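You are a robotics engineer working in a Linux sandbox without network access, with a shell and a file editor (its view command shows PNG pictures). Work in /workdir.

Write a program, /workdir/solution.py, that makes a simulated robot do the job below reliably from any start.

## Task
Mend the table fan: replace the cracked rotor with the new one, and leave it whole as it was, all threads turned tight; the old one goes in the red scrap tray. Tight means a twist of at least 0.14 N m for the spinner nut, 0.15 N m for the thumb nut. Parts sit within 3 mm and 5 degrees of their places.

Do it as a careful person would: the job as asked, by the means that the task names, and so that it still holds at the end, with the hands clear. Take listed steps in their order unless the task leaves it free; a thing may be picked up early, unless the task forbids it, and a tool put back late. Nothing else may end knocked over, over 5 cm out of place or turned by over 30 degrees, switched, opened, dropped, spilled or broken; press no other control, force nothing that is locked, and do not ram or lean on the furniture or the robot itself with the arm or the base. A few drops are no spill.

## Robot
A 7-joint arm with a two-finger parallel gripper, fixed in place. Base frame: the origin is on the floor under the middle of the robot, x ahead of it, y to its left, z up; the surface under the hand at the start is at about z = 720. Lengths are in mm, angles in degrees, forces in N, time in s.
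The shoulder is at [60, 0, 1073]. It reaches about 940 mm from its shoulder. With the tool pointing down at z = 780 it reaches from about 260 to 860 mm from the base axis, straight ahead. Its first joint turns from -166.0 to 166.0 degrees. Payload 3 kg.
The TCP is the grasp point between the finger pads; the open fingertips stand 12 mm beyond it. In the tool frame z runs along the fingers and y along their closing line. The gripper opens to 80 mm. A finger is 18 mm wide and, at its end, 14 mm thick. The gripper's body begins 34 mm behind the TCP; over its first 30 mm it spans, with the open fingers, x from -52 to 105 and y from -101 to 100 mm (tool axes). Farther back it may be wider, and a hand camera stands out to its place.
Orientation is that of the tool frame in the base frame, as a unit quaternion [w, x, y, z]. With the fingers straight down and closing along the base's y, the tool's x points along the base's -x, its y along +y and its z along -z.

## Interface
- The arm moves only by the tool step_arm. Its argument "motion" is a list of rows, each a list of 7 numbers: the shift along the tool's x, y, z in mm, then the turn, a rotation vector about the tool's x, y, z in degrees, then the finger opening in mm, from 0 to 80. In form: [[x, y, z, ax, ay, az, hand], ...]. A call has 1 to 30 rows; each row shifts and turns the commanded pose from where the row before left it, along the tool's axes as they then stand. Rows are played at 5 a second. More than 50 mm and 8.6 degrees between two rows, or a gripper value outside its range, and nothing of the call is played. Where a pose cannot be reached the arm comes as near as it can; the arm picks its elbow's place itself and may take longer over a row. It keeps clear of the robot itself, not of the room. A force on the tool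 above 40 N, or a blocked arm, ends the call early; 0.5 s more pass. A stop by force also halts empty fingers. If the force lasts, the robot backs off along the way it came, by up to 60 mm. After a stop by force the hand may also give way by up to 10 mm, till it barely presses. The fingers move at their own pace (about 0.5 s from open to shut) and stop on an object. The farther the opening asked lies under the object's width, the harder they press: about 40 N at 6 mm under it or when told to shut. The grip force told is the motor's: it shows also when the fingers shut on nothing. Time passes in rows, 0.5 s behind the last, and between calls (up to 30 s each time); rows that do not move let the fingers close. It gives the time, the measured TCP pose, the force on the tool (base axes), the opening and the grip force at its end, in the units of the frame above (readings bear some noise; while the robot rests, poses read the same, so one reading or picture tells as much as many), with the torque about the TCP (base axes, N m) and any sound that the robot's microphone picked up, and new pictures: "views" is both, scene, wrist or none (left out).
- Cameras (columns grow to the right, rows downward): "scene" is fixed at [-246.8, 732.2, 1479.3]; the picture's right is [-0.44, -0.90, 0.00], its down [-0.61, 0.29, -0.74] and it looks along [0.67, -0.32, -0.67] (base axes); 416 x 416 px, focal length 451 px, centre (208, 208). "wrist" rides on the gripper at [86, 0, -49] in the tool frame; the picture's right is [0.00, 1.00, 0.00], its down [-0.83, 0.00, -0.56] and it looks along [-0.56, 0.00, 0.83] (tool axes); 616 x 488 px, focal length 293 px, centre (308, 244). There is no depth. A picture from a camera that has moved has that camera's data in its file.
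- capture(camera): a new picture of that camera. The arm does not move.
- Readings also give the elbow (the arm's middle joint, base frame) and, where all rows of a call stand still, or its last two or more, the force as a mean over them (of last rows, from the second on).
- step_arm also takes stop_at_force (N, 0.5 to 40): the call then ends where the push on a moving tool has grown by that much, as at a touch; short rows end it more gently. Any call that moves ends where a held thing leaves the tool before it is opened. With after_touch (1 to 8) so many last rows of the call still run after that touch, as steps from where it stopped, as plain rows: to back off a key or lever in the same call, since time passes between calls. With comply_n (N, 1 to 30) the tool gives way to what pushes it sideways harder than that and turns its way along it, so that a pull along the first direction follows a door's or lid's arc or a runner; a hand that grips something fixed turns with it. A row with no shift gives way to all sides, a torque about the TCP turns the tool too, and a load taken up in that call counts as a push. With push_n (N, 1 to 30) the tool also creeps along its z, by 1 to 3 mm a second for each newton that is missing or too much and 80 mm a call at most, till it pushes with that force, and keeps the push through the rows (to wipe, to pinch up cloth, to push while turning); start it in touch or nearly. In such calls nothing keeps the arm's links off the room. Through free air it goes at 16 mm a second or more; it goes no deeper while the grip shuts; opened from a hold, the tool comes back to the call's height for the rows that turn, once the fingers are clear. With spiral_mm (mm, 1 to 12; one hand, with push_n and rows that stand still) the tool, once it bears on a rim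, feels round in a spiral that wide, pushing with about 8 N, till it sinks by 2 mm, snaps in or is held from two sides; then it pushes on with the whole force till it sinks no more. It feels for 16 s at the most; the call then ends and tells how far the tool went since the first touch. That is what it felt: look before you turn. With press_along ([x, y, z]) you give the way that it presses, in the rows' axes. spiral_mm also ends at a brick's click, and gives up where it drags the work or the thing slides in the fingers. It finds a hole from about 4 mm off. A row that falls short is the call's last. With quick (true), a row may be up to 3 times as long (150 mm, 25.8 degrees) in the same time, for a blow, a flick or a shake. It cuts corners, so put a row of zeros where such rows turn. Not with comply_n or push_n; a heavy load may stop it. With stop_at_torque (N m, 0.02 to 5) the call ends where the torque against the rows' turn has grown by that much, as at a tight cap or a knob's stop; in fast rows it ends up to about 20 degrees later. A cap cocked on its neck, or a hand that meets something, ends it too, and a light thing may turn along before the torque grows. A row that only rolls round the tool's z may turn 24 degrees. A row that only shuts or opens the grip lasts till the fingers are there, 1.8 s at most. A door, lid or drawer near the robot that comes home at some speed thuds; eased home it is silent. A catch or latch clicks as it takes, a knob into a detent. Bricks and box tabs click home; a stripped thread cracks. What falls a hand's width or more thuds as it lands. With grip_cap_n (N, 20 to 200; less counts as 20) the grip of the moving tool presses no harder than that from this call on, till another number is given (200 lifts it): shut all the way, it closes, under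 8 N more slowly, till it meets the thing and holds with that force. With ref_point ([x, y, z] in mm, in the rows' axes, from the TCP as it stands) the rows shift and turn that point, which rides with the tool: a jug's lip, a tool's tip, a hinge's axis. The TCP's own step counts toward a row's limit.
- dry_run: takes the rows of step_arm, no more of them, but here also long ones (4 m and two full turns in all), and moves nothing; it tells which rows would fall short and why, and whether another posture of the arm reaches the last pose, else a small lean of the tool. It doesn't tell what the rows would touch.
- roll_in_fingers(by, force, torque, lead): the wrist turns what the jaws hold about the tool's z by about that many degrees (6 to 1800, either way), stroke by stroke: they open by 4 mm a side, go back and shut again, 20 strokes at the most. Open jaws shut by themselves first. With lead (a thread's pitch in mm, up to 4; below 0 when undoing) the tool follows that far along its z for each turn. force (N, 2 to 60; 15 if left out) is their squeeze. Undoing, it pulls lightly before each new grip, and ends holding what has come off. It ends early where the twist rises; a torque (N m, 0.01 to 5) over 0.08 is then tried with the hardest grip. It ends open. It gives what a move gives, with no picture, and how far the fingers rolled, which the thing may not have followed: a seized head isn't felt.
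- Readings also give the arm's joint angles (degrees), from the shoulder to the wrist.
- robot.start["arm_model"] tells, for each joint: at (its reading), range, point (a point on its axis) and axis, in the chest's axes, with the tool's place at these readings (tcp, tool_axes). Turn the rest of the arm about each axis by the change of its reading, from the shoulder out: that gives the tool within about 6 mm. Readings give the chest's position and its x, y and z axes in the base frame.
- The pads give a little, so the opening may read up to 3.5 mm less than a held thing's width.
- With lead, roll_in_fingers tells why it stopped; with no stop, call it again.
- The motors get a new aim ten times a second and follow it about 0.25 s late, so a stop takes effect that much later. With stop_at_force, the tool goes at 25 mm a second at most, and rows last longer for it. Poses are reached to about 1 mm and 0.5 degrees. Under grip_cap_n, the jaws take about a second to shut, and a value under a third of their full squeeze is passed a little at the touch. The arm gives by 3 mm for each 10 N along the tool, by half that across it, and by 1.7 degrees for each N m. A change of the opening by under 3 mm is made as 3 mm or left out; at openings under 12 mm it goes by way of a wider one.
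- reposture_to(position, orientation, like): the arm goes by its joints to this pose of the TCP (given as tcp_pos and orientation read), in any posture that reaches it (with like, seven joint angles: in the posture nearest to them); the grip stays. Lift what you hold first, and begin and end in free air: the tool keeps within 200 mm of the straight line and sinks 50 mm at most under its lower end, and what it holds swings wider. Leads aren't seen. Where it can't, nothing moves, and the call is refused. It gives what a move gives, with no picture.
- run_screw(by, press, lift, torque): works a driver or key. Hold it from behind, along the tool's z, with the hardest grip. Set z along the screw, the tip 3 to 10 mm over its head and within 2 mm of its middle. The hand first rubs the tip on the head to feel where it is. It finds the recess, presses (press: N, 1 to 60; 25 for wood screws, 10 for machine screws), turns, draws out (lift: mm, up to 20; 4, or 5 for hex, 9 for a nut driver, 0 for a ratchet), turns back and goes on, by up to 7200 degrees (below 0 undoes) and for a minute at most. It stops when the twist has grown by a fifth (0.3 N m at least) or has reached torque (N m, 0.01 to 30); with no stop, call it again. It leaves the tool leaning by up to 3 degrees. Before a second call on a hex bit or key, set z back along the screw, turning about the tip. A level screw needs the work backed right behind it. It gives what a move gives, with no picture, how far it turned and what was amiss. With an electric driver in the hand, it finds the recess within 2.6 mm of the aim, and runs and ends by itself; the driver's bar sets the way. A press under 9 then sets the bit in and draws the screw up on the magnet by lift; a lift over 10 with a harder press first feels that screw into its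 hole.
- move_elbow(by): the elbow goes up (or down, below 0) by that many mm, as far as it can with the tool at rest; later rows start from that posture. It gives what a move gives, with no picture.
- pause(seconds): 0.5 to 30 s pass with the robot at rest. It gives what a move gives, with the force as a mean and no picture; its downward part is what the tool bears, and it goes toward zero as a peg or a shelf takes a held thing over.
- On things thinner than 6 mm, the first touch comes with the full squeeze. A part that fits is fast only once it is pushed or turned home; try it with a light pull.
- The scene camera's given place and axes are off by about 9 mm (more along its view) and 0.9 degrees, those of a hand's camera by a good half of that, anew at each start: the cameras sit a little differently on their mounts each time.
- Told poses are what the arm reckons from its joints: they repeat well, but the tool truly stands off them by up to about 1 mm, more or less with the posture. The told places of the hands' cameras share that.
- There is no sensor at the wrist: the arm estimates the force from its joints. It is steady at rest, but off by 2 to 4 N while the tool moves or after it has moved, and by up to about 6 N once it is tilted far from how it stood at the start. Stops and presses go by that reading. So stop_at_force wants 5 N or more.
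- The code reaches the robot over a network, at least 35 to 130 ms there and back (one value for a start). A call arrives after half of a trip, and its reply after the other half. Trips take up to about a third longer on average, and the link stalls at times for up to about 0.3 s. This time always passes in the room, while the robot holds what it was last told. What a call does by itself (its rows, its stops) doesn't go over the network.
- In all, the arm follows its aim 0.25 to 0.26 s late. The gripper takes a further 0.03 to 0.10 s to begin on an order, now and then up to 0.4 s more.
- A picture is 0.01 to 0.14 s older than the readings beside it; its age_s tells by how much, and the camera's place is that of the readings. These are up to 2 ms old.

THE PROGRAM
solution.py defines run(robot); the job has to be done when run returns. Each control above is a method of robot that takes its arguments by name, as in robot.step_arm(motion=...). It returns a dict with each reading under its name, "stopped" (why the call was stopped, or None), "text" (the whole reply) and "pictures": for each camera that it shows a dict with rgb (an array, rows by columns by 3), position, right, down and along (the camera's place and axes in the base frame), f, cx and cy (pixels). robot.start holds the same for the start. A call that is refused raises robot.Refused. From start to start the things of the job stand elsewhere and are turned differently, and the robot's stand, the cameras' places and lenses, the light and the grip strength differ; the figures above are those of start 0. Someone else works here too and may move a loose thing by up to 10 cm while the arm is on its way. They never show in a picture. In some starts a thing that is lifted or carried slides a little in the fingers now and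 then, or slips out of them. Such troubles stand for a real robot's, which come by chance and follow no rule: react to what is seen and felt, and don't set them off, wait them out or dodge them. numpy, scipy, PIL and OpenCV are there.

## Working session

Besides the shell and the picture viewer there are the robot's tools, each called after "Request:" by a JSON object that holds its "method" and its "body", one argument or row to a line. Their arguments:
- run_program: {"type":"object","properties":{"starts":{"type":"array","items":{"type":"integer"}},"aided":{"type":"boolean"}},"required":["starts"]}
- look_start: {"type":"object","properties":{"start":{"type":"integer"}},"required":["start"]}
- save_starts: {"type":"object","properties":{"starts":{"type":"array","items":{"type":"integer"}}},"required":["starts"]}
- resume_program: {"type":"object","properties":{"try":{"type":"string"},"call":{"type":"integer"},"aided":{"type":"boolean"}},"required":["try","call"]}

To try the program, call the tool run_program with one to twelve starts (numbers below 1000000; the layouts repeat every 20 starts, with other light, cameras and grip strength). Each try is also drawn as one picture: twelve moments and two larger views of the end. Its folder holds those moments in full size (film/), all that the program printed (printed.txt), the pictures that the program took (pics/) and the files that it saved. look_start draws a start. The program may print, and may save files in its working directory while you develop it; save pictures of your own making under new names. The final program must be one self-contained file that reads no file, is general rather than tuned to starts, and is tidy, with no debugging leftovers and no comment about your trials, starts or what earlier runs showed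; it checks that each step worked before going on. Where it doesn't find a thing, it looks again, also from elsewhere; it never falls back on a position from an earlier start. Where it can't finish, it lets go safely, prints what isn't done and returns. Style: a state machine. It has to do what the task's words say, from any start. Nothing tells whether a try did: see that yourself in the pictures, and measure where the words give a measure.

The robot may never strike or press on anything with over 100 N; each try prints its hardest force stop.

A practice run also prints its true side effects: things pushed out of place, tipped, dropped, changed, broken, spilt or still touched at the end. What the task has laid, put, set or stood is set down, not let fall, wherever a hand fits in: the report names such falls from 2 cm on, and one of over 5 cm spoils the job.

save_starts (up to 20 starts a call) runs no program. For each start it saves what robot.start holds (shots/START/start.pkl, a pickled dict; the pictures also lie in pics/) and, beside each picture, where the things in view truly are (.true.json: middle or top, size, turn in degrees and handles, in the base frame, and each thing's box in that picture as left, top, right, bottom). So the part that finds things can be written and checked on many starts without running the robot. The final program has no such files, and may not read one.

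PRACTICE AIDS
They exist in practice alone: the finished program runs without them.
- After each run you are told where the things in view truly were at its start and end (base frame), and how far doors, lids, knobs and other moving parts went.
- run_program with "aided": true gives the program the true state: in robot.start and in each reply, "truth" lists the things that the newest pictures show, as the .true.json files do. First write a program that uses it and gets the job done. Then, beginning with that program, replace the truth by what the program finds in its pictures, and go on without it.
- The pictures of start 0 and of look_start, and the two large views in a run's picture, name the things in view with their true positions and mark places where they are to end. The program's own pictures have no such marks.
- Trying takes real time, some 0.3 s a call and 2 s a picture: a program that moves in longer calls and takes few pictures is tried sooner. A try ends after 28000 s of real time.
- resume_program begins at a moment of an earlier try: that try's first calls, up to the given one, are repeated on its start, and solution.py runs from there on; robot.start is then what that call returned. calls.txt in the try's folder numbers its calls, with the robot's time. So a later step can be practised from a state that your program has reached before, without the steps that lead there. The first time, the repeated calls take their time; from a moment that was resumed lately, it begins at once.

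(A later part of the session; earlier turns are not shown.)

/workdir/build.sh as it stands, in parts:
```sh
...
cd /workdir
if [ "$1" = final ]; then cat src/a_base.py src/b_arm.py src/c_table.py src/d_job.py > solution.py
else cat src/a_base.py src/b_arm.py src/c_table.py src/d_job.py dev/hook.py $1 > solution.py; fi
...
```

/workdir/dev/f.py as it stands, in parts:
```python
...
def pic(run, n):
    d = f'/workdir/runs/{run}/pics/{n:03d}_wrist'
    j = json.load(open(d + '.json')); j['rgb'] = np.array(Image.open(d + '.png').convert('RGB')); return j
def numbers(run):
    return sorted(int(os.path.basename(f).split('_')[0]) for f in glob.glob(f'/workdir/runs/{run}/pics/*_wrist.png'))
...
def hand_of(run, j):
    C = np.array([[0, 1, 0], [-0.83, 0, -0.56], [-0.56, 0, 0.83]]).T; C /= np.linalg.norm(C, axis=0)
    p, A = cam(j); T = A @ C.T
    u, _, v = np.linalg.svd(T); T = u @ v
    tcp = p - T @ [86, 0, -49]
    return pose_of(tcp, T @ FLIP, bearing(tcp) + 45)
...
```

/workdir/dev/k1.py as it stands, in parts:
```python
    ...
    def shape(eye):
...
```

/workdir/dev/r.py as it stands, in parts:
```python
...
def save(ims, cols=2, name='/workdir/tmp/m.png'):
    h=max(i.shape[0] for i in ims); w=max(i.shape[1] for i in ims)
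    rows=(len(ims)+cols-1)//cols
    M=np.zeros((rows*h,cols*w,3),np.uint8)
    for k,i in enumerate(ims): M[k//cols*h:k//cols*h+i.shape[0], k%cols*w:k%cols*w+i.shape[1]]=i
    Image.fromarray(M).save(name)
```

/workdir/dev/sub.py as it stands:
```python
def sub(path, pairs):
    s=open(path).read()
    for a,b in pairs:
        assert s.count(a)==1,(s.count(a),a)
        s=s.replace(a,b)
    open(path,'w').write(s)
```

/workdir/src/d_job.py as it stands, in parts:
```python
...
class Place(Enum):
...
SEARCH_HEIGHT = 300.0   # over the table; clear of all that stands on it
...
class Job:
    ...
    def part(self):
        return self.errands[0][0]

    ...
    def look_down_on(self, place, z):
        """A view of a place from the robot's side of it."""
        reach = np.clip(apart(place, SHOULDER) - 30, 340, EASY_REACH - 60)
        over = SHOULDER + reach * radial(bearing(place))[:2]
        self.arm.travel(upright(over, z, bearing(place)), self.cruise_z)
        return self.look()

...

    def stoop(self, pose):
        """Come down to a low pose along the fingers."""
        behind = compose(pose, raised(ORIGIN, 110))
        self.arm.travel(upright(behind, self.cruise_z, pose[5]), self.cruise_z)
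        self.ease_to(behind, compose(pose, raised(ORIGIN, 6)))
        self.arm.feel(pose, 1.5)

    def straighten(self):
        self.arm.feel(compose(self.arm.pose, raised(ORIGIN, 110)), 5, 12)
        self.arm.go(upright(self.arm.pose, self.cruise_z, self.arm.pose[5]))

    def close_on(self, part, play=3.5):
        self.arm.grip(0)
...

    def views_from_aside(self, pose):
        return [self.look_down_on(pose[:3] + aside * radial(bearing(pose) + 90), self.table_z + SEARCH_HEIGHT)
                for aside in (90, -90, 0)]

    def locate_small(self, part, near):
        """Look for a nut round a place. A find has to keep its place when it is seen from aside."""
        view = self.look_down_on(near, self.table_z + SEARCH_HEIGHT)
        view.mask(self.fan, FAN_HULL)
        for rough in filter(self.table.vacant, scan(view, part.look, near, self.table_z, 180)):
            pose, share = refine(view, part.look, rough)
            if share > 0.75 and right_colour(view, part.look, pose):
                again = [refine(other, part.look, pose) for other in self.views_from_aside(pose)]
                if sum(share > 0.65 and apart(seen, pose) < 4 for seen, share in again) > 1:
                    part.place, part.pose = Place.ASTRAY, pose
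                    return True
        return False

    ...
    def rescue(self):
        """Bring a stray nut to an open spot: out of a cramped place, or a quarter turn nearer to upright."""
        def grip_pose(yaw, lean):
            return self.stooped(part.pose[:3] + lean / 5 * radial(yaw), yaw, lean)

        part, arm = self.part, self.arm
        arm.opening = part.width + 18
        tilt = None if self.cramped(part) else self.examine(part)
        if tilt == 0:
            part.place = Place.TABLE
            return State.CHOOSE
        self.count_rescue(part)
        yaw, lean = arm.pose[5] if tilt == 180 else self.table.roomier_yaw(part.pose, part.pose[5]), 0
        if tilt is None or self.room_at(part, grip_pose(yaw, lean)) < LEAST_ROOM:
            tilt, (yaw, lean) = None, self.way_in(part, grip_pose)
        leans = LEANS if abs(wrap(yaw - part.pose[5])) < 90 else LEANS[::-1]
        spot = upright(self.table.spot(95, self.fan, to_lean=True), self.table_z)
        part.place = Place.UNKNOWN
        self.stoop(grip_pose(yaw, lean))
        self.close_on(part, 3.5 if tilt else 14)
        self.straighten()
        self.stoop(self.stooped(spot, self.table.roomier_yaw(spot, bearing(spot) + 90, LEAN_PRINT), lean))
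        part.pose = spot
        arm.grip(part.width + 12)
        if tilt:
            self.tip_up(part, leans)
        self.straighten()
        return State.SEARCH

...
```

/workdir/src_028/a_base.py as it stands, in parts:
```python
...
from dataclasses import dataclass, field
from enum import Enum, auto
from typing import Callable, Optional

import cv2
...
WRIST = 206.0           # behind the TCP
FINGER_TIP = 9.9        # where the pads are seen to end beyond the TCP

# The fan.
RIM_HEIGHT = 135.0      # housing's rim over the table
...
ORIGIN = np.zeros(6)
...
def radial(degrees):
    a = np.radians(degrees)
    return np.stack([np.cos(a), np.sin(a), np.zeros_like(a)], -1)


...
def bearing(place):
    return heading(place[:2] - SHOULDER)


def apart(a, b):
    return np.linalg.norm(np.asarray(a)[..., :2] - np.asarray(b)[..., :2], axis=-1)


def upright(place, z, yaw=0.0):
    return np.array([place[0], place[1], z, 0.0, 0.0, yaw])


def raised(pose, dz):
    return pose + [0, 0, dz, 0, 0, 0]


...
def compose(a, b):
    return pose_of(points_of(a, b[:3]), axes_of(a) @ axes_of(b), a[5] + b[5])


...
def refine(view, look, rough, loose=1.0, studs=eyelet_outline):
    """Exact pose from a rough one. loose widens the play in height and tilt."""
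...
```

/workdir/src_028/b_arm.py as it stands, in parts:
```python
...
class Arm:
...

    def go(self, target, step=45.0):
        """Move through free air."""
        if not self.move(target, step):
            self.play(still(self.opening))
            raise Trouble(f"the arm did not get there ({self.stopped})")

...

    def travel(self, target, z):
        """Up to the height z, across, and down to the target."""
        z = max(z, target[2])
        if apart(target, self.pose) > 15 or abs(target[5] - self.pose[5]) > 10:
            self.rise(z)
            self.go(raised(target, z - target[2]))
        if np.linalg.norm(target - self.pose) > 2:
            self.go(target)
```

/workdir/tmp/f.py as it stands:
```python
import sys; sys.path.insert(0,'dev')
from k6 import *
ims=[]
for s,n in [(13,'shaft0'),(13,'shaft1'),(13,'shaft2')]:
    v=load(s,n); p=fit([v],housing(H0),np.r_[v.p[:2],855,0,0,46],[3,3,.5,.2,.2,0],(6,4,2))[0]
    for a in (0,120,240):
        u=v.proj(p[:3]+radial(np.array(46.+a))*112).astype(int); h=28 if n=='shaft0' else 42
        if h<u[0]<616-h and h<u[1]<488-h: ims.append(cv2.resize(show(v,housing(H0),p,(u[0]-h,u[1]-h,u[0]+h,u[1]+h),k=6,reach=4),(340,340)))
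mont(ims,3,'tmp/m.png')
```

```bash
cd /workdir; cp -r src src_029; python3 - <<'EOF'
import sys; sys.path.insert(0,'dev')
from sub import sub
sub('src/d_job.py', [
("""    def views_from_aside(self, pose):
        return [self.look_down_on(pose[:3] + aside * radial(bearing(pose) + 90), self.table_z + SEARCH_HEIGHT)
                for aside in (90, -90, 0)]
""","""    def views_from_aside(self, pose, asides=(90, -90, 0)):
        return [self.look_down_on(pose[:3] + aside * radial(bearing(pose) + 90), self.table_z + SEARCH_HEIGHT)
                for aside in asides]
"""),
("""                again = [refine(other, part.look, pose) for other in self.views_from_aside(pose)]
                if sum(share > 0.65 and apart(seen, pose) < 4 for seen, share in again) > 1:
                    part.place, part.pose = Place.ASTRAY, pose
                    return True
""","""                again = [refine(other, part.look, pose) for other in self.views_from_aside(pose, (90, -90))]
                for one, other in combinations([pose] + [seen for seen, share in again if share > 0.65], 2):
                    if apart(one, other) < 2.5:
                        part.place, part.pose = Place.ASTRAY, one
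                        return True
"""),
("""    def stoop(self, pose):
        \"\"\"Come down to a low pose along the fingers.\"\"\"
        behind = compose(pose, raised(ORIGIN, 110))
        self.arm.travel(upright(behind, self.cruise_z, pose[5]), self.cruise_z)
""","""    def stoop(self, pose, step=FAST):
        \"\"\"Come down to a low pose along the fingers.\"\"\"
        behind = compose(pose, raised(ORIGIN, 110))
        self.arm.travel(upright(behind, self.cruise_z, pose[5]), self.cruise_z, step)
"""),
("""        self.arm.go(upright(self.arm.pose, self.cruise_z, self.arm.pose[5]))

    def close_on""","""        self.arm.go(upright(self.arm.pose, self.cruise_z, self.arm.pose[5]), 20)

    def close_on"""),
("""LEAN_PRINT), lean))
""","""LEAN_PRINT), lean), 15)
"""),
])
sub('src/b_arm.py', [
("def go(self, target, step=45.0):","def go(self, target, step=FAST):"),
("""    def travel(self, target, z):""","""    def travel(self, target, z, step=FAST):"""),
("""            self.go(raised(target, z - target[2]))
        if np.linalg.norm(target - self.pose) > 2:
            self.go(target)
""","""            self.go(raised(target, z - target[2]), step)
        if np.linalg.norm(target - self.pose) > 2:
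            self.go(target, step)
"""),
])
sub('src/a_base.py', [
("from enum import Enum, auto\n","from enum import Enum, auto\nfrom itertools import combinations\n"),
("FINGER_TIP = 9.9        # where the pads are seen to end beyond the TCP\n","FINGER_TIP = 9.9        # where the pads are seen to end beyond the TCP\nFAST = 45.0             # a row's shift through free air\n"),
])
EOF
./build.sh final; grep -n "hook\|_log\|truth" solution.py; awk 'length>120' solution.py; python3 -m pyflakes solution.py 2>/dev/null
```

```text
longest line 120
1797 tmp/lib.py
```

Request:
{"method": "run_program", "body": {
  "starts": [412,413,414,415,416,417,418,419,500,501,502,503]
}}

```text
start 412: the program ran to its end; ended at 1398 s after 672 calls; force stops 0; side effects: none; picture: runs/030_start412/film.png
truly, at the start (base frame, mm): new rotor middle [212.0, 678.0, 739.0], turned -39.0 degrees; front grille middle [422.0, 521.0, 875.0], turned -45.0 degrees; spinner nut middle [414.0, 513.0, 856.0], turned -45.0 degrees; thumb nut middle [494.0, 593.0, 867.0], turned -45.0 degrees; thumb nut middle [304.0, 542.0, 867.0], turned -45.0 degrees; thumb nut middle [443.0, 403.0, 867.0], turned -45.0 degrees; cracked rotor middle [418.0, 514.0, 827.0], turned -45.0 degrees; fan scrap top [654.0, 349.0, 724.0], turned -27.0 degrees
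truly, at the end (base frame, mm): new rotor middle [412.0, 516.0, 827.0], turned 18.0 degrees; front grille middle [419.0, 521.0, 875.0], turned -46.0 degrees; spinner nut middle [411.0, 512.0, 856.0], turned 172.0 degrees; thumb nut middle [493.0, 591.0, 867.0], turned -142.0 degrees; thumb nut middle [301.0, 544.0, 867.0], turned -114.0 degrees; thumb nut middle [438.0, 401.0, 867.0], turned -102.0 degrees; cracked rotor middle [658.0, 345.0, 743.0], turned -114.0 degrees; fan scrap top [654.0, 349.0, 724.0], turned -27.0 degrees; teal table fan middle [420.0, 520.0, 794.0], turned -46.0 degrees; leaflet middle [582.0, 790.0, 853.0], turned -45.0 degrees; red scrap tray middle [654.0, 349.0, 737.0], turned -27.0 degrees
A spinner nut is in its seat, turned tight with 0.33 N m.
A thumb nut is in its seat, turned tight with 0.28 N m.
A thumb nut is in its seat, turned tight with 0.28 N m.
Setback: the thumb nut is not seen where it was.
A thumb nut is in its seat, turned tight with 0.38 N m.
The fan has its new rotor and is closed tight; the cracked rotor lies in the tray.

start 413: the program ran to its end; ended at 1397 s after 672 calls; force stops 0; side effects: none; picture: runs/030_start413/film.png
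truly, at the start (base frame, mm): new rotor middle [200.0, 596.0, 739.0], turned -51.0 degrees; front grille middle [422.0, 379.0, 875.0], turned -45.0 degrees; spinner nut middle [414.0, 371.0, 856.0], turned -45.0 degrees; thumb nut middle [494.0, 452.0, 867.0], turned -45.0 degrees; thumb nut middle [304.0, 401.0, 867.0], turned -45.0 degrees; thumb nut middle [443.0, 261.0, 867.0], turned -45.0 degrees; cracked rotor middle [418.0, 373.0, 827.0], turned -45.0 degrees; fan scrap top [576.0, 157.0, 724.0], turned -45.0 degrees
truly, at the end (base frame, mm): new rotor middle [416.0, 374.0, 827.0], turned -7.0 degrees; front grille middle [421.0, 379.0, 875.0], turned -45.0 degrees; spinner nut middle [413.0, 371.0, 856.0], turned -166.0 degrees; thumb nut middle [494.0, 451.0, 867.0], turned -98.0 degrees; thumb nut middle [303.0, 401.0, 867.0], turned -69.0 degrees; thumb nut middle [441.0, 260.0, 867.0], turned -93.0 degrees; cracked rotor middle [579.0, 153.0, 743.0], turned -120.0 degrees; fan scrap top [576.0, 157.0, 724.0], turned -45.0 degrees; teal table fan middle [421.0, 379.0, 794.0], turned -45.0 degrees; red scrap tray middle [576.0, 157.0, 737.0], turned -45.0 degrees; leaflet middle [660.0, 633.0, 853.0], turned -50.0 degrees
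Setback: the new rotor is not seen where it was.
A spinner nut is in its seat, turned tight with 0.27 N m.
A thumb nut is in its seat, turned tight with 0.35 N m.
A thumb nut is in its seat, turned tight with 0.32 N m.
A thumb nut is in its seat, turned tight with 0.41 N m.
The fan has its new rotor and is closed tight; the cracked rotor lies in the tray.

start 414: the program ran to its end; ended at 1458 s after 718 calls; force stops 0; side effects: none; picture: runs/030_start414/film.png
truly, at the start (base frame, mm): new rotor middle [106.0, 613.0, 739.0], turned 74.0 degrees; front grille middle [386.0, 415.0, 875.0], turned -45.0 degrees; spinner nut middle [378.0, 407.0, 856.0], turned -45.0 degrees; thumb nut middle [459.0, 487.0, 867.0], turned -45.0 degrees; thumb nut middle [268.0, 436.0, 867.0], turned -45.0 degrees; thumb nut middle [408.0, 296.0, 867.0], turned -45.0 degrees; cracked rotor middle [383.0, 408.0, 827.0], turned -45.0 degrees; fan scrap top [582.0, 165.0, 724.0], turned -34.0 degrees
truly, at the end (base frame, mm): new rotor middle [371.0, 404.0, 827.0], turned 130.0 degrees; front grille middle [383.0, 413.0, 875.0], turned -48.0 degrees; spinner nut middle [375.0, 405.0, 856.0], turned 164.0 degrees; thumb nut middle [459.0, 482.0, 867.0], turned -145.0 degrees; thumb nut middle [266.0, 439.0, 867.0], turned -77.0 degrees; thumb nut middle [399.0, 293.0, 867.0], turned -123.0 degrees; cracked rotor middle [584.0, 161.0, 743.0], turned -126.0 degrees; fan scrap top [582.0, 165.0, 724.0], turned -34.0 degrees; teal table fan middle [384.0, 413.0, 794.0], turned -48.0 degrees; leaflet middle [519.0, 715.0, 853.0], turned -59.0 degrees; red scrap tray middle [582.0, 165.0, 737.0], turned -34.0 degrees
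A spinner nut is in its seat, turned tight with 0.25 N m.
A thumb nut is in its seat, turned tight with 0.29 N m.
A thumb nut is in its seat, turned tight with 0.36 N m.
Setback: the thumb nut is not seen where it was.
A thumb nut is in its seat, turned tight with 0.39 N m.
The fan has its new rotor and is closed tight; the cracked rotor lies in the tray.

start 415: the program ran to its end; ended at 1320 s after 626 calls; force stops 0; side effects: none; picture: runs/030_start415/film.png
truly, at the start (base frame, mm): new rotor middle [266.0, 572.0, 739.0], turned -134.0 degrees; front grille middle [422.0, 379.0, 875.0], turned -45.0 degrees; spinner nut middle [414.0, 371.0, 856.0], turned -45.0 degrees; thumb nut middle [494.0, 452.0, 867.0], turned -45.0 degrees; thumb nut middle [304.0, 401.0, 867.0], turned -45.0 degrees; thumb nut middle [443.0, 261.0, 867.0], turned -45.0 degrees; cracked rotor middle [418.0, 373.0, 827.0], turned -45.0 degrees; fan scrap top [621.0, 142.0, 724.0], turned -15.0 degrees; teal table fan middle [422.0, 380.0, 794.0], turned -45.0 degrees
truly, at the end (base frame, mm): new rotor middle [417.0, 368.0, 827.0], turned -78.0 degrees; front grille middle [421.0, 378.0, 875.0], turned -44.0 degrees; spinner nut middle [413.0, 369.0, 856.0], turned 177.0 degrees; thumb nut middle [492.0, 451.0, 867.0], turned -36.0 degrees; thumb nut middle [303.0, 397.0, 867.0], turned -64.0 degrees; thumb nut middle [445.0, 260.0, 867.0], turned -172.0 degrees; cracked rotor middle [624.0, 139.0, 743.0], turned -125.0 degrees; fan scrap top [621.0, 142.0, 724.0], turned -15.0 degrees; teal table fan middle [422.0, 378.0, 794.0], turned -44.0 degrees; leaflet middle [619.0, 599.0, 853.0], turned -56.0 degrees; red scrap tray middle [621.0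, 142.0, 737.0], turned -15.0 degrees
A spinner nut is in its seat, turned tight with 0.27 N m.
A thumb nut is in its seat, turned tight with 0.36 N m.
A thumb nut is in its seat, turned tight with 0.31 N m.
Setback: the thumb nut is not seen where it was.
A thumb nut is in its seat, turned tight with 0.27 N m.
The fan has its new rotor and is closed tight; the cracked rotor lies in the tray.

start 416: the program ran to its end; ended at 1284 s after 559 calls; force stops 0; side effects: none; picture: runs/030_start416/film.png
truly, at the start (base frame, mm): new rotor middle [338.0, 604.0, 739.0], turned 31.0 degrees; front grille middle [563.0, 450.0, 875.0], turned -45.0 degrees; spinner nut middle [555.0, 442.0, 856.0], turned -45.0 degrees; thumb nut middle [636.0, 523.0, 867.0], turned -45.0 degrees; thumb nut middle [445.0, 471.0, 867.0], turned -45.0 degrees; thumb nut middle [585.0, 332.0, 867.0], turned -45.0 degrees; cracked rotor middle [559.0, 443.0, 827.0], turned -45.0 degrees; fan scrap top [828.0, 319.0, 724.0], turned -38.0 degrees; teal table fan middle [564.0, 450.0, 794.0], turned -45.0 degrees
truly, at the end (base frame, mm): new rotor middle [553.0, 444.0, 827.0], turned 72.0 degrees; front grille middle [563.0, 449.0, 875.0], turned -42.0 degrees; spinner nut middle [556.0, 441.0, 856.0], turned 172.0 degrees; thumb nut middle [632.0, 526.0, 867.0], turned -139.0 degrees; thumb nut middle [444.0, 465.0, 867.0], turned -59.0 degrees; thumb nut middle [591.0, 333.0, 867.0], turned -78.0 degrees; cracked rotor middle [817.0, 310.0, 743.0], turned -109.0 degrees; fan scrap top [828.0, 319.0, 724.0], turned -38.0 degrees; teal table fan middle [564.0, 450.0, 794.0], turned -42.0 degrees; leaflet middle [694.0, 717.0, 853.0], turned -47.0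 degrees; red scrap tray middle [828.0, 319.0, 737.0], turned -38.0 degrees
A spinner nut is in its seat, turned tight with 0.29 N m.
A thumb nut is in its seat, turned tight with 0.26 N m.
A thumb nut is in its seat, turned tight with 0.40 N m.
A thumb nut is in its seat, turned tight with 0.45 N m.
The fan has its new rotor and is closed tight; the cracked rotor lies in the tray.

start 417: the program ran to its end; ended at 1278 s after 588 calls; force stops 0; side effects: none; picture: runs/030_start417/film.png
truly, at the start (base frame, mm): new rotor middle [151.0, 611.0, 739.0], turned 94.0 degrees; front grille middle [422.0, 379.0, 875.0], turned -45.0 degrees; spinner nut middle [414.0, 371.0, 856.0], turned -45.0 degrees; thumb nut middle [494.0, 452.0, 867.0], turned -45.0 degrees; thumb nut middle [304.0, 401.0, 867.0], turned -45.0 degrees; thumb nut middle [443.0, 261.0, 867.0], turned -45.0 degrees; cracked rotor middle [418.0, 373.0, 827.0], turned -45.0 degrees; fan scrap top [669.0, 139.0, 724.0], turned -73.0 degrees; teal table fan middle [422.0, 380.0, 794.0], turned -45.0 degrees
truly, at the end (base frame, mm): new rotor middle [410.0, 368.0, 827.0], turned 139.0 degrees; front grille middle [422.0, 377.0, 875.0], turned -45.0 degrees; spinner nut middle [414.0, 369.0, 856.0], turned 156.0 degrees; thumb nut middle [494.0, 450.0, 867.0], turned -61.0 degrees; thumb nut middle [303.0, 398.0, 867.0], turned -71.0 degrees; thumb nut middle [443.0, 259.0, 867.0], turned -122.0 degrees; cracked rotor middle [670.0, 134.0, 743.0], turned -125.0 degrees; fan scrap top [669.0, 139.0, 724.0], turned -73.0 degrees; teal table fan middle [422.0, 378.0, 794.0], turned -45.0 degrees; leaflet middle [576.0, 616.0, 853.0], turned -33.0 degrees
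A spinner nut is in its seat, turned tight with 0.52 N m.
A thumb nut is in its seat, turned tight with 0.41 N m.
A thumb nut is in its seat, turned tight with 0.45 N m.
A thumb nut is in its seat, turned tight with 0.44 N m.
The fan has its new rotor and is closed tight; the cracked rotor lies in the tray.

start 418: the program ran to its end; ended at 1299 s after 629 calls; force stops 0; side effects: none; picture: runs/030_start418/film.png
truly, at the start (base frame, mm): new rotor middle [196.0, 574.0, 739.0], turned -158.0 degrees; front grille middle [386.0, 415.0, 875.0], turned -45.0 degrees; spinner nut middle [378.0, 407.0, 856.0], turned -45.0 degrees; thumb nut middle [459.0, 487.0, 867.0], turned -45.0 degrees; thumb nut middle [268.0, 436.0, 867.0], turned -45.0 degrees; thumb nut middle [408.0, 296.0, 867.0], turned -45.0 degrees; cracked rotor middle [383.0, 408.0, 827.0], turned -45.0 degrees; fan scrap top [611.0, 146.0, 724.0], turned -23.0 degrees; teal table fan middle [387.0, 415.0, 794.0], turned -45.0 degrees; leaflet middle [560.0, 624.0, 853.0], turned -34.0 degrees
truly, at the end (base frame, mm): new rotor middle [382.0, 405.0, 827.0], turned -103.0 degrees; front grille middle [386.0, 415.0, 875.0], turned -44.0 degrees; spinner nut middle [378.0, 407.0, 856.0], turned -172.0 degrees; thumb nut middle [457.0, 490.0, 867.0], turned -145.0 degrees; thumb nut middle [267.0, 435.0, 867.0], turned -112.0 degrees; thumb nut middle [409.0, 298.0, 867.0], turned -107.0 degrees; cracked rotor middle [613.0, 141.0, 743.0], turned -127.0 degrees; fan scrap top [611.0, 146.0, 724.0], turned -23.0 degrees; teal table fan middle [386.0, 416.0, 794.0], turned -44.0 degrees; leaflet middle [560.0, 624.0, 853.0], turned -34.0 degrees
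A spinner nut is in its seat, turned tight with 0.40 N m.
A thumb nut is in its seat, turned tight with 0.40 N m.
A thumb nut is in its seat, turned tight with 0.40 N m.
A thumb nut is in its seat, turned tight with 0.36 N m.
The fan has its new rotor and is closed tight; the cracked rotor lies in the tray.

start 419: the program ran to its end; ended at 1312 s after 600 calls; force stops 0; side effects: none; picture: runs/030_start419/film.png
truly, at the start (base frame, mm): new rotor middle [235.0, 671.0, 739.0], turned 120.0 degrees; front grille middle [351.0, 450.0, 875.0], turned -45.0 degrees; spinner nut middle [343.0, 442.0, 856.0], turned -45.0 degrees; thumb nut middle [424.0, 523.0, 867.0], turned -45.0 degrees; thumb nut middle [233.0, 471.0, 867.0], turned -45.0 degrees; thumb nut middle [372.0, 332.0, 867.0], turned -45.0 degrees; cracked rotor middle [347.0, 443.0, 827.0], turned -45.0 degrees; fan scrap top [602.0, 253.0, 724.0], turned -53.0 degrees; teal table fan middle [351.0, 450.0, 794.0], turned -45.0 degrees
truly, at the end (base frame, mm): new rotor middle [341.0, 437.0, 827.0], turned -155.0 degrees; front grille middle [349.0, 449.0, 875.0], turned -46.0 degrees; spinner nut middle [341.0, 441.0, 856.0], turned 164.0 degrees; thumb nut middle [424.0, 519.0, 867.0], turned -100.0 degrees; thumb nut middle [232.0, 473.0, 867.0], turned -88.0 degrees; thumb nut middle [368.0, 330.0, 867.0], turned -129.0 degrees; cracked rotor middle [604.0, 249.0, 743.0], turned -123.0 degrees; fan scrap top [602.0, 253.0, 724.0], turned -53.0 degrees; teal table fan middle [350.0, 449.0, 794.0], turned -46.0 degrees; leaflet middle [674.0, 598.0, 853.0], turned -55.0 degrees; red scrap tray middle [602.0, 253.0, 737.0], turned -53.0 degrees
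Setback: the new rotor is not seen where it was.
A spinner nut is in its seat, turned tight with 0.45 N m.
A thumb nut is in its seat, turned tight with 0.38 N m.
A thumb nut is in its seat, turned tight with 0.42 N m.
A thumb nut is in its seat, turned tight with 0.33 N m.
The fan has its new rotor and is closed tight; the cracked rotor lies in the tray.

start 500: the program ran to its end; ended at 1323 s after 623 calls; force stops 1, the hardest at 40 N; side effects: none; picture: runs/030_start500/film.png
truly, at the start (base frame, mm): new rotor middle [298.0, 677.0, 739.0], turned -166.0 degrees; front grille middle [493.0, 450.0, 875.0], turned -45.0 degrees; spinner nut middle [484.0, 442.0, 856.0], turned -45.0 degrees; thumb nut middle [565.0, 523.0, 867.0], turned -45.0 degrees; thumb nut middle [374.0, 471.0, 867.0], turned -45.0 degrees; thumb nut middle [514.0, 332.0, 867.0], turned -45.0 degrees; cracked rotor middle [489.0, 443.0, 827.0], turned -45.0 degrees; fan scrap top [699.0, 227.0, 724.0], turned -81.0 degrees; teal table fan middle [493.0, 450.0, 794.0], turned -45.0 degrees
truly, at the end (base frame, mm): new rotor middle [485.0, 440.0, 827.0], turned -125.0 degrees; front grille middle [491.0, 452.0, 875.0], turned -45.0 degrees; spinner nut middle [482.0, 444.0, 856.0], turned 174.0 degrees; thumb nut middle [563.0, 525.0, 867.0], turned -93.0 degrees; thumb nut middle [372.0, 474.0, 867.0], turned -71.0 degrees; thumb nut middle [512.0, 334.0, 867.0], turned -87.0 degrees; cracked rotor middle [702.0, 223.0, 743.0], turned -117.0 degrees; fan scrap top [699.0, 227.0, 724.0], turned -81.0 degrees; teal table fan middle [491.0, 453.0, 794.0], turned -45.0 degrees; leaflet middle [774.0, 590.0, 853.0], turned -46.0 degrees; red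 scrap tray middle [699.0, 227.0, 737.0], turned -81.0 degrees
A spinner nut is in its seat, turned tight with 0.34 N m.
A thumb nut is in its seat, turned tight with 0.28 N m.
A thumb nut is in its seat, turned tight with 0.32 N m.
A thumb nut is in its seat, turned tight with 0.28 N m.
The fan has its new rotor and is closed tight; the cracked rotor lies in the tray.

start 501: the program ran to its end; ended at 1372 s after 647 calls; force stops 0; side effects: none; picture: runs/030_start501/film.png
truly, at the start (base frame, mm): new rotor middle [32.0, 552.0, 739.0], turned 84.0 degrees; front grille middle [351.0, 379.0, 875.0], turned -45.0 degrees; thumb nut middle [424.0, 452.0, 867.0], turned -45.0 degrees; thumb nut middle [233.0, 401.0, 867.0], turned -45.0 degrees; thumb nut middle [372.0, 261.0, 867.0], turned -45.0 degrees; cracked rotor middle [347.0, 373.0, 827.0], turned -45.0 degrees; fan scrap top [594.0, 158.0, 724.0], turned -40.0 degrees; teal table fan middle [351.0, 380.0, 794.0], turned -45.0 degrees; red scrap tray middle [594.0, 158.0, 737.0], turned -40.0 degrees
truly, at the end (base frame, mm): new rotor middle [337.0, 368.0, 827.0], turned 134.0 degrees; front grille middle [349.0, 378.0, 875.0], turned -43.0 degrees; spinner nut middle [341.0, 369.0, 856.0], turned -160.0 degrees; thumb nut middle [419.0, 452.0, 867.0], turned -83.0 degrees; thumb nut middle [230.0, 395.0, 867.0], turned -111.0 degrees; thumb nut middle [374.0, 260.0, 867.0], turned -125.0 degrees; cracked rotor middle [596.0, 155.0, 743.0], turned -126.0 degrees; fan scrap top [594.0, 158.0, 724.0], turned -40.0 degrees; teal table fan middle [349.0, 378.0, 794.0], turned -43.0 degrees; leaflet middle [503.0, 585.0, 853.0], turned -50.0 degrees; red scrap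 tray middle [594.0, 158.0, 737.0], turned -40.0 degrees
Setback: the new rotor is not seen where it was.
A spinner nut is in its seat, turned tight with 0.37 N m.
A thumb nut is in its seat, turned tight with 0.50 N m.
A thumb nut is in its seat, turned tight with 0.38 N m.
A thumb nut is in its seat, turned tight with 0.32 N m.
The fan has its new rotor and is closed tight; the cracked rotor lies in the tray.

start 502: the program ran to its end; ended at 1348 s after 616 calls; force stops 0; side effects: none; picture: runs/030_start502/film.png
truly, at the start (base frame, mm): new rotor middle [247.0, 701.0, 739.0], turned -89.0 degrees; front grille middle [528.0, 485.0, 875.0], turned -45.0 degrees; spinner nut middle [520.0, 477.0, 856.0], turned -45.0 degrees; thumb nut middle [600.0, 558.0, 867.0], turned -45.0 degrees; thumb nut middle [410.0, 507.0, 867.0], turned -45.0 degrees; thumb nut middle [549.0, 367.0, 867.0], turned -45.0 degrees; cracked rotor middle [524.0, 479.0, 827.0], turned -45.0 degrees; fan scrap top [725.0, 246.0, 724.0], turned -53.0 degrees
truly, at the end (base frame, mm): new rotor middle [522.0, 477.0, 827.0], turned -44.0 degrees; front grille middle [525.0, 485.0, 875.0], turned -47.0 degrees; spinner nut middle [517.0, 476.0, 856.0], turned 158.0 degrees; thumb nut middle [600.0, 554.0, 867.0], turned -75.0 degrees; thumb nut middle [408.0, 509.0, 867.0], turned -113.0 degrees; thumb nut middle [543.0, 365.0, 867.0], turned -81.0 degrees; cracked rotor middle [729.0, 243.0, 743.0], turned -116.0 degrees; fan scrap top [725.0, 246.0, 724.0], turned -53.0 degrees; teal table fan middle [526.0, 484.0, 794.0], turned -47.0 degrees; leaflet middle [751.0, 685.0, 853.0], turned -46.0 degrees; red scrap tray middle [725.0, 246.0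, 737.0], turned -53.0 degrees
A spinner nut is in its seat, turned tight with 0.33 N m.
A thumb nut is in its seat, turned tight with 0.37 N m.
A thumb nut is in its seat, turned tight with 0.28 N m.
A thumb nut is in its seat, turned tight with 0.47 N m.
The fan has its new rotor and is closed tight; the cracked rotor lies in the tray.

start 503: the program ran to its end; ended at 1269 s after 613 calls; force stops 1, the hardest at 40 N; side effects: none; picture: runs/030_start503/film.png
truly, at the start (base frame, mm): new rotor middle [328.0, 637.0, 739.0], turned 143.0 degrees; front grille middle [493.0, 450.0, 875.0], turned -45.0 degrees; spinner nut middle [484.0, 442.0, 856.0], turned -45.0 degrees; thumb nut middle [565.0, 523.0, 867.0], turned -45.0 degrees; thumb nut middle [374.0, 471.0, 867.0], turned -45.0 degrees; thumb nut middle [514.0, 332.0, 867.0], turned -45.0 degrees; cracked rotor middle [489.0, 443.0, 827.0], turned -45.0 degrees; fan scrap top [696.0, 252.0, 724.0], turned -16.0 degrees
truly, at the end (base frame, mm): new rotor middle [477.0, 438.0, 827.0], turned -169.0 degrees; front grille middle [487.0, 450.0, 875.0], turned -44.0 degrees; spinner nut middle [478.0, 442.0, 856.0], turned -174.0 degrees; thumb nut middle [558.0, 524.0, 867.0], turned -107.0 degrees; thumb nut middle [368.0, 471.0, 867.0], turned -117.0 degrees; thumb nut middle [508.0, 332.0, 867.0], turned -94.0 degrees; cracked rotor middle [699.0, 249.0, 743.0], turned -113.0 degrees; fan scrap top [696.0, 252.0, 724.0], turned -16.0 degrees; teal table fan middle [486.0, 451.0, 794.0], turned -45.0 degrees; leaflet middle [632.0, 763.0, 853.0], turned -38.0 degrees; red scrap tray middle [696.0, 252.0, 737.0], turned -16.0 degrees
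A spinner nut is in its seat, turned tight with 0.43 N m.
A thumb nut is in its seat, turned tight with 0.27 N m.
A thumb nut is in its seat, turned tight with 0.35 N m.
A thumb nut is in its seat, turned tight with 0.28 N m.
The fan has its new rotor and is closed tight; the cracked rotor lies in the tray.
```

View /workdir/runs/030_start412/film.png

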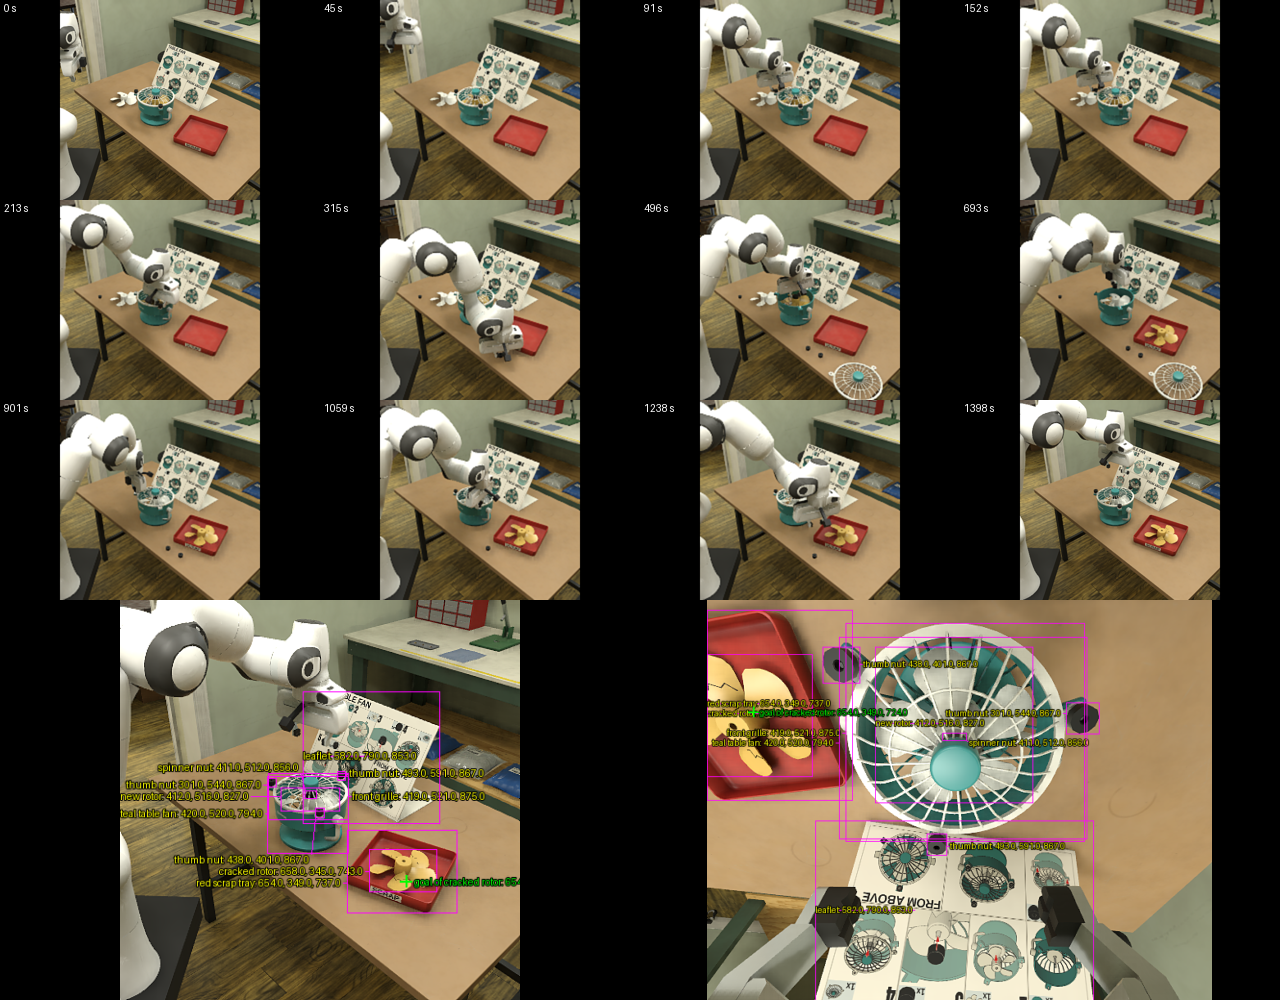

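```bash
cd /workdir; ls runs/030_start500 runs/030_start500/film | head -40; head -c 1200 runs/030_start500/calls.txt; echo; for s in 500 503; do echo == $s; grep -n -i -B2 -A2 "40 N\|above" runs/030_start$s/calls.txt | cut -c1-260 | head -30; done; cat dev/f.py; cat dev/sheet.py
```

```text
runs/030_start500:
calls.txt
film
film.png
pics
printed.txt
solution.py

runs/030_start500/film:
00_0s.png
01_38s.png
02_88s.png
03_149s.png
04_213s.png
05_320s.png
06_412s.png
07_580s.png
08_797s.png
09_981s.png
10_1152s.png
11_1323s.png
1 1.0 s step_arm
2 2.2 s step_arm
3 3.0 s step_arm
4 6.5 s step_arm
5 7.3 s step_arm
6 10.9 s step_arm
7 11.7 s step_arm
8 15.3 s step_arm
9 16.1 s step_arm
10 20.3 s step_arm
11 21.1 s step_arm
12 25.5 s step_arm
13 26.3 s step_arm
14 29.0 s step_arm
15 30.4 s step_arm
16 32.5 s step_arm
17 33.3 s step_arm
18 35.1 s step_arm
19 35.9 s step_arm
20 37.8 s step_arm
21 38.5 s step_arm
22 47.6 s step_arm
23 48.4 s step_arm
24 51.1 s step_arm
25 52.1 s step_arm
26 54.7 s step_arm
27 55.6 s step_arm
28 56.9 s step_arm
29 57.6 s step_arm
30 59.9 s step_arm
31 68.4 s step_arm
32 69.2 s step_arm
33 70.2 s step_arm
34 78.4 s step_arm
35 79.2 s step_arm
36 87.9 s step_arm
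37 88.7 s step_arm
38 89.8 s step_arm
39 98.4 s step_arm
40 99.2 s step_arm
41 108.2 s step_arm
42 108.9 s step_arm
43 110.0 s step_arm
44 118.7 s step_arm
45 119.5 s step_arm
46 128.1 s step_arm
47 128.9 s step_arm
48 129.9 s step_arm
49 138.9 s step_arm
50 139.7 s step_arm
51 148.7 s step_arm
52 149.4 s step_arm
53 151.5 s step_arm
54 152.5 s step_arm
55 153.3 s step_arm
56 154.8 s step_arm
57 155.6 s step_arm
58 156.9 s step_arm
59 157.7 s step_arm
60 158.4 s step_arm
61 161.7 s step_arm
62 163.4 s step_arm
63 164.4 s ste
== 500
== 503
"""Views from a clean-build run (pictures + json only)."""
import sys, glob, json, os
sys.path.insert(0, '/workdir/tmp')
from lib import *
from PIL import Image
np.set_printoptions(suppress=True, precision=2, linewidth=200)
def pic(run, n):
    d = f'/workdir/runs/{run}/pics/{n:03d}_wrist'
    j = json.load(open(d + '.json')); j['rgb'] = np.array(Image.open(d + '.png').convert('RGB')); return j
def numbers(run):
    return sorted(int(os.path.basename(f).split('_')[0]) for f in glob.glob(f'/workdir/runs/{run}/pics/*_wrist.png'))
def cam(j): return np.array(j['position']), np.array([j['right'], j['down'], j['along']]).T
def hand_of(run, j):
    C = np.array([[0, 1, 0], [-0.83, 0, -0.56], [-0.56, 0, 0.83]]).T; C /= np.linalg.norm(C, axis=0)
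    p, A = cam(j); T = A @ C.T
    u, _, v = np.linalg.svd(T); T = u @ v
    tcp = p - T @ [86, 0, -49]
    return pose_of(tcp, T @ FLIP, bearing(tcp) + 45)
def view(run, n, opening, mount=ORIGIN):
    j = pic(run, n); return View(j, hand_of(run, j), opening, mount)
def calib(run):
    ns = numbers(run); views = []; grilles = []; mount = ORIGIN; fan = None
    for n in ns[1:9]:
        v = view(run, n, 80, mount)
        if v.hand[2] > 1100 and fan is not None: break
        near = fan if fan is not None else SHOULDER + 580 * radial(bearing(v.hand))[:2]
        seen = None
        for off in (0, 7, -7, 14, -14):
            f = find(v, GRILLE_LOOK, near, 855 + off, 280 if fan is None else 40, loose=8, studs=seated_nuts_outline)
            if f: seen = f[0]; break
        if seen is None: continue
        if v.hand[2] > 1100: fan = seen; continue
        seen[5] = nearest(seen[5], fan[5] if views else bearing(fan), 15 if len(views) > 1 else 120)
        views.append(v); mount, fan, err = calibrate(views, grilles + [seen])
        grilles = [fit(w, grille_outline, fan, (10, 10, 6, 2, 2, 2), reaches=(4, 2))[0] for w in views]
    return mount, fan, err
def overlay(v, outline, pose, scale=1.5):
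    e = Edges(v, outline, pose, 2); im = cv2.resize(v.image.clip(0, 255).astype(np.uint8), None, fx=scale, fy=scale)
    ok = (e.weight > 0.3) & (abs(e.misses(pose)) < 1.5)
    for p, o, w in zip(v.project(points_of(pose, e.points)), ok, e.weight):
        cv2.circle(im, tuple(int(x) for x in (p + 0.5) * scale), 3, (0, 255, 0) if o else (255, 0, 0) if w <= 0.3 else (255, 255, 0), -1)
    return im
import sys; sys.path.insert(0,'/workdir/dev')
from f import *
def times(run): return {int(l.split()[0]):float(l.split()[1]) for l in open(f'/workdir/runs/{run}/calls.txt')}
def sheet(run, ns, cols=5, scale=0.5):
    T=times(run); ims=[]
    for n in ns:
        j=pic(run,n); h=hand_of(run,j); im=cv2.resize(j['rgb'],None,fx=scale,fy=scale,interpolation=cv2.INTER_AREA)
        cv2.rectangle(im,(0,0),(im.shape[1],14),(0,0,0),-1)
        cv2.putText(im,f"#{n} {T.get(n,0):.0f}s {h[0]:.0f} {h[1]:.0f} {h[2]:.0f} y{h[5]:.0f}",(2,11),0,0.42,(255,255,0),1); ims.append(im)
    while len(ims)%cols: ims.append(ims[0]*0)
    Image.fromarray(np.vstack([np.hstack(ims[i:i+cols]) for i in range(0,len(ims),cols)])).save('/workdir/tmp/m.png')
def listing(run,a=0,b=9999):
    T=times(run)
    for n in numbers(run):
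        if a<=n<=b: h=hand_of(run,pic(run,n)); print(f"#{n} {T.get(n,0):.0f}s ({h[0]:.0f} {h[1]:.0f} {h[2]:.0f} t{tilt_of(h):.0f} y{h[5]:.0f})",end='; ')
    print()
if __name__=='__main__':
    if sys.argv[2]=='l': listing(sys.argv[1],*map(int,sys.argv[3:]))
    else: sheet(sys.argv[1],list(map(int,sys.argv[2:])))
```

```bash
cd /workdir; python3 - <<'EOF'
import sys; sys.path.insert(0,'dev')
from sheet import *
ims=[]
for s in [412,413,414,415,416,417,418,419,500,501,502,503]:
    run=f'030_start{s}'; n=numbers(run)[-1]; im=cv2.resize(pic(run,n)['rgb'],None,fx=0.62,fy=0.62,interpolation=cv2.INTER_AREA)
    cv2.putText(im,str(s),(4,20),0,0.7,(255,255,0),2); ims.append(im)
Image.fromarray(np.vstack([np.hstack(ims[i:i+4]) for i in range(0,12,4)])).save('tmp/m.png')
EOF
for s in 412 414 415; do echo == $s; python3 dev/sheet.py 030_start$s l 530 640; done; cmp solution.py runs/030_start500/solution.py && echo same
```

```text
== 412
#531 1136s (544 201 795 t0 y104); #535 1142s (436 402 930 t0 y152); #537 1144s (436 401 891 t0 y152); #539 1148s (436 401 890 t0 y152); #541 1150s (436 401 890 t0 y152); #543 1152s (435 401 889 t1 y152); #545 1156s (436 402 890 t0 y152); #547 1158s (435 402 890 t0 y152); #550 1162s (436 401 882 t0 y152); #552 1164s (436 401 880 t0 y152); #556 1171s (437 401 882 t0 y152); #558 1173s (436 401 881 t0 y151); #561 1177s (437 401 882 t0 y152); #563 1179s (436 401 881 t0 y152); #566 1182s (436 400 881 t0 y152); #569 1185s (437 401 881 t0 y152); #576 1194s (437 401 882 t0 y103); #582 1201s (436 401 882 t0 y104); #588 1210s (436 401 882 t0 y103); #594 1225s (437 401 882 t0 y103); #600 1241s (436 401 881 t0 y104); #606 1248s (436 401 882 t0 y103); #614 1263s (437 401 881 t0 y104); #621 1269s (437 402 881 t0 y104); #628 1296s (437 402 881 t0 y104); #631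 1302s (486 247 923 t0 y95); #633 1304s (486 245 790 t0 y95); #634 1313s (486 245 790 t0 y95); #640 1336s (460 232 1020 t0 y30); 
== 414
#531 1082s (263 438 882 t0 y164); #537 1094s (263 437 882 t0 y164); #543 1099s (262 438 882 t0 y164); #549 1106s (262 437 882 t0 y164); #555 1126s (262 437 882 t0 y164); #562 1151s (263 438 882 t0 y164); #570 1182s (263 438 882 t0 y164); #574 1193s (686 -3 923 t0 y104); #576 1196s (686 -3 790 t0 y104); #578 1199s (685 -4 737 t0 y104); #580 1201s (685 -3 737 t0 y104); #582 1204s (685 -4 795 t0 y104); #586 1211s (399 296 930 t0 y152); #588 1213s (398 295 891 t0 y151); #590 1216s (398 294 890 t0 y151); #592 1218s (397 295 890 t0 y151); #594 1220s (398 295 891 t0 y151); #596 1222s (398 295 891 t0 y151); #598 1225s (397 294 891 t0 y151); #601 1228s (398 295 882 t0 y151); #603 1230s (399 295 881 t0 y152); #607 1235s (398 295 882 t0 y151); #609 1238s (398 294 881 t0 y151); #612 1241s (399 295 882 t0 y151); #615 1252s (398 295 881 t0 y151); #618 1263s (398 294 881 t0 y151); #620 1267s (399 295 880 t0 y151); #623 1273s (399 295 881 t1 y151); #627 1278s (400 295 880 t1 y80); #634 1290s (399 293 882 t0 y103); 
== 415
#530 1138s (445 259 880 t0 y154); #533 1146s (445 259 882 t0 y154); #535 1150s (445 259 881 t0 y154); #538 1155s (445 259 882 t0 y154); #541 1158s (445 260 880 t0 y154); #544 1161s (445 259 881 t0 y154); #546 1167s (445 259 880 t0 y154); #548 1171s (445 260 879 t0 y154); #555 1178s (445 260 882 t0 y106); #562 1197s (445 260 882 t0 y106); #567 1217s (231 732 924 t0 y46); #569 1228s (231 731 790 t0 y46); #570 1237s (231 731 790 t0 y46); #576 1259s (223 692 1021 t0 y77); #578 1268s (217 686 1020 t1 y77); #580 1271s (380 628 1021 t0 y63); #583 1276s (309 686 784 t1 y45); #586 1278s (308 685 784 t0 y45); #588 1281s (308 684 925 t0 y45); #590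 1283s (307 685 791 t0 y46); #592 1285s (308 686 737 t0 y46); #594 1287s (308 686 737 t0 y46); #596 1289s (308 686 794 t0 y46); #600 1293s (491 453 930 t0 y94); #603 1296s (492 451 891 t0 y95); #605 1298s (492 452 891 t0 y94); #607 1300s (492 452 884 t0 y94); #609 1302s (492 453 884 t0 y95); #611 1304s (493 452 882 t1 y95); #613 1306s (493 452 882 t1 y95); #615 1308s (492 452 879 t1 y95); #618 1312s (493 452 882 t0 y95); #620 1314s (493 452 881 t0 y94); #623 1316s (493 452 882 t0 y94); #626 1320s (492 452 881 t0 y94); #629 0s (493 452 882 t0 y94); #631 0s (493 452 880 t0 y94); #634 0s (493 452 881 t0 y94); 
same
```

View /workdir/tmp/m.png

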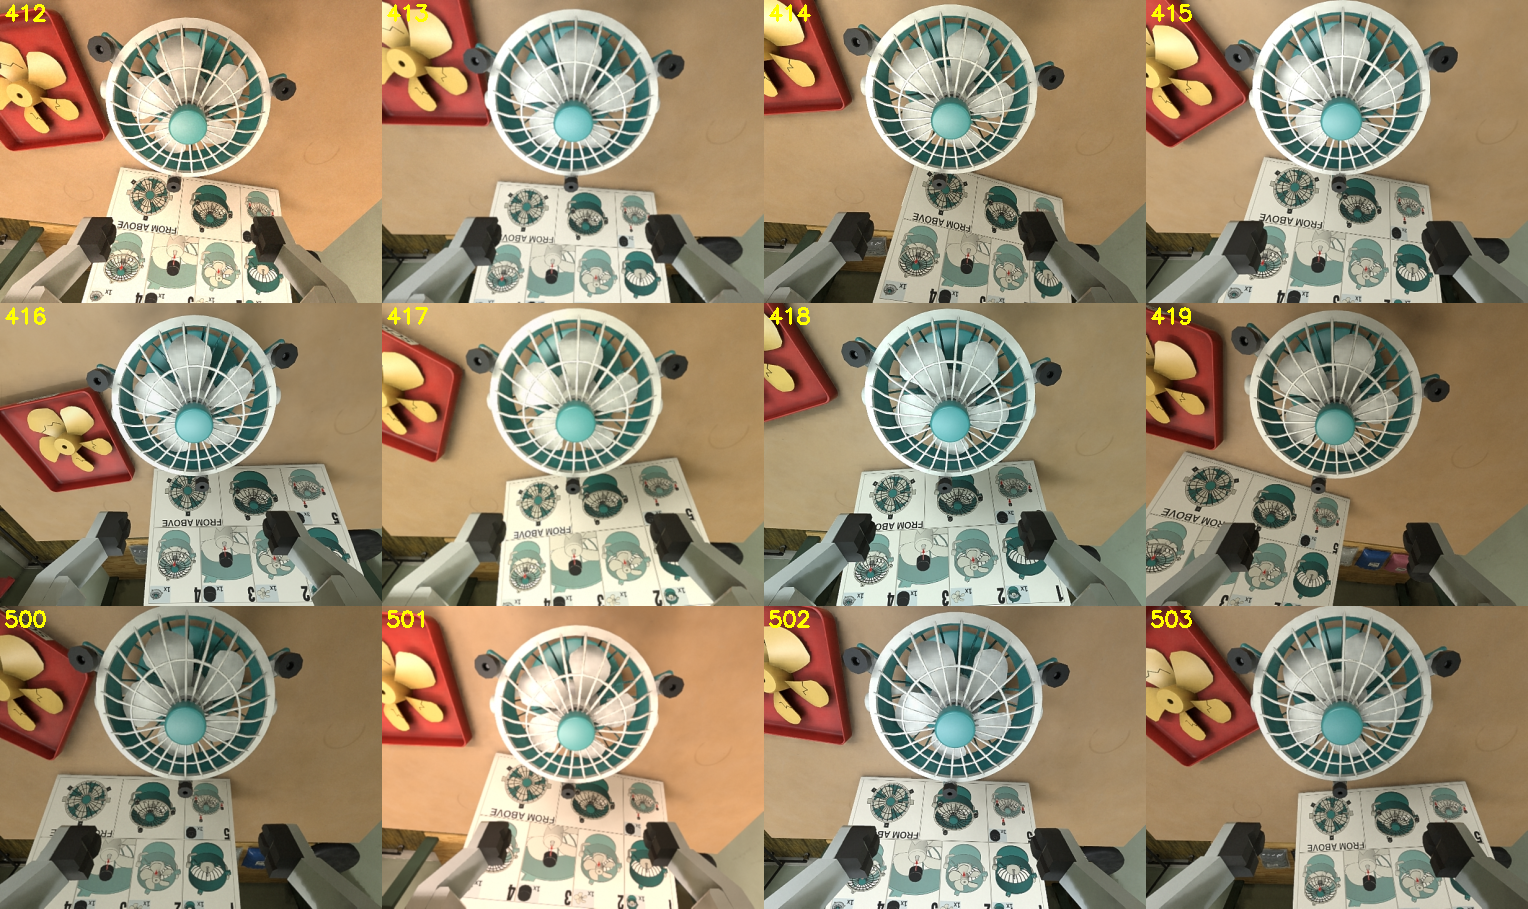

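```bash
cd /workdir; python3 - <<'EOF'
import sys; sys.path.insert(0,'dev')
from sheet import *
rows=[]
for s in [412,414,415,413,419,501]:
    run=f'030_start{s}'; ns=numbers(run); H=[hand_of(run,pic(run,n)) for n in ns]
    k=next(i for i in range(15,len(ns)) if 1010<H[i][2]<1030 and H[i-1][2]<1000)
    pick=[ns[k-3],ns[k-2],ns[k-1],ns[k]]
    if apart(H[k-3],H[k-2])>20: pick=[ns[k-2],ns[k-2],ns[k-1],ns[k]]
    ims=[]
    for n in pick:
        j=pic(run,n); h=hand_of(run,j); im=cv2.resize(j['rgb'],None,fx=0.5,fy=0.5,interpolation=cv2.INTER_AREA)
        cv2.rectangle(im,(0,0),(im.shape[1],14),(0,0,0),-1)
        cv2.putText(im,f"{s} #{n} {h[0]:.0f} {h[1]:.0f} {h[2]:.0f}",(2,11),0,0.42,(255,255,0),1); ims.append(im)
    rows.append(np.hstack(ims))
Image.fromarray(np.vstack(rows)).save('tmp/m.png')
EOF
```

```text
(no output)
```

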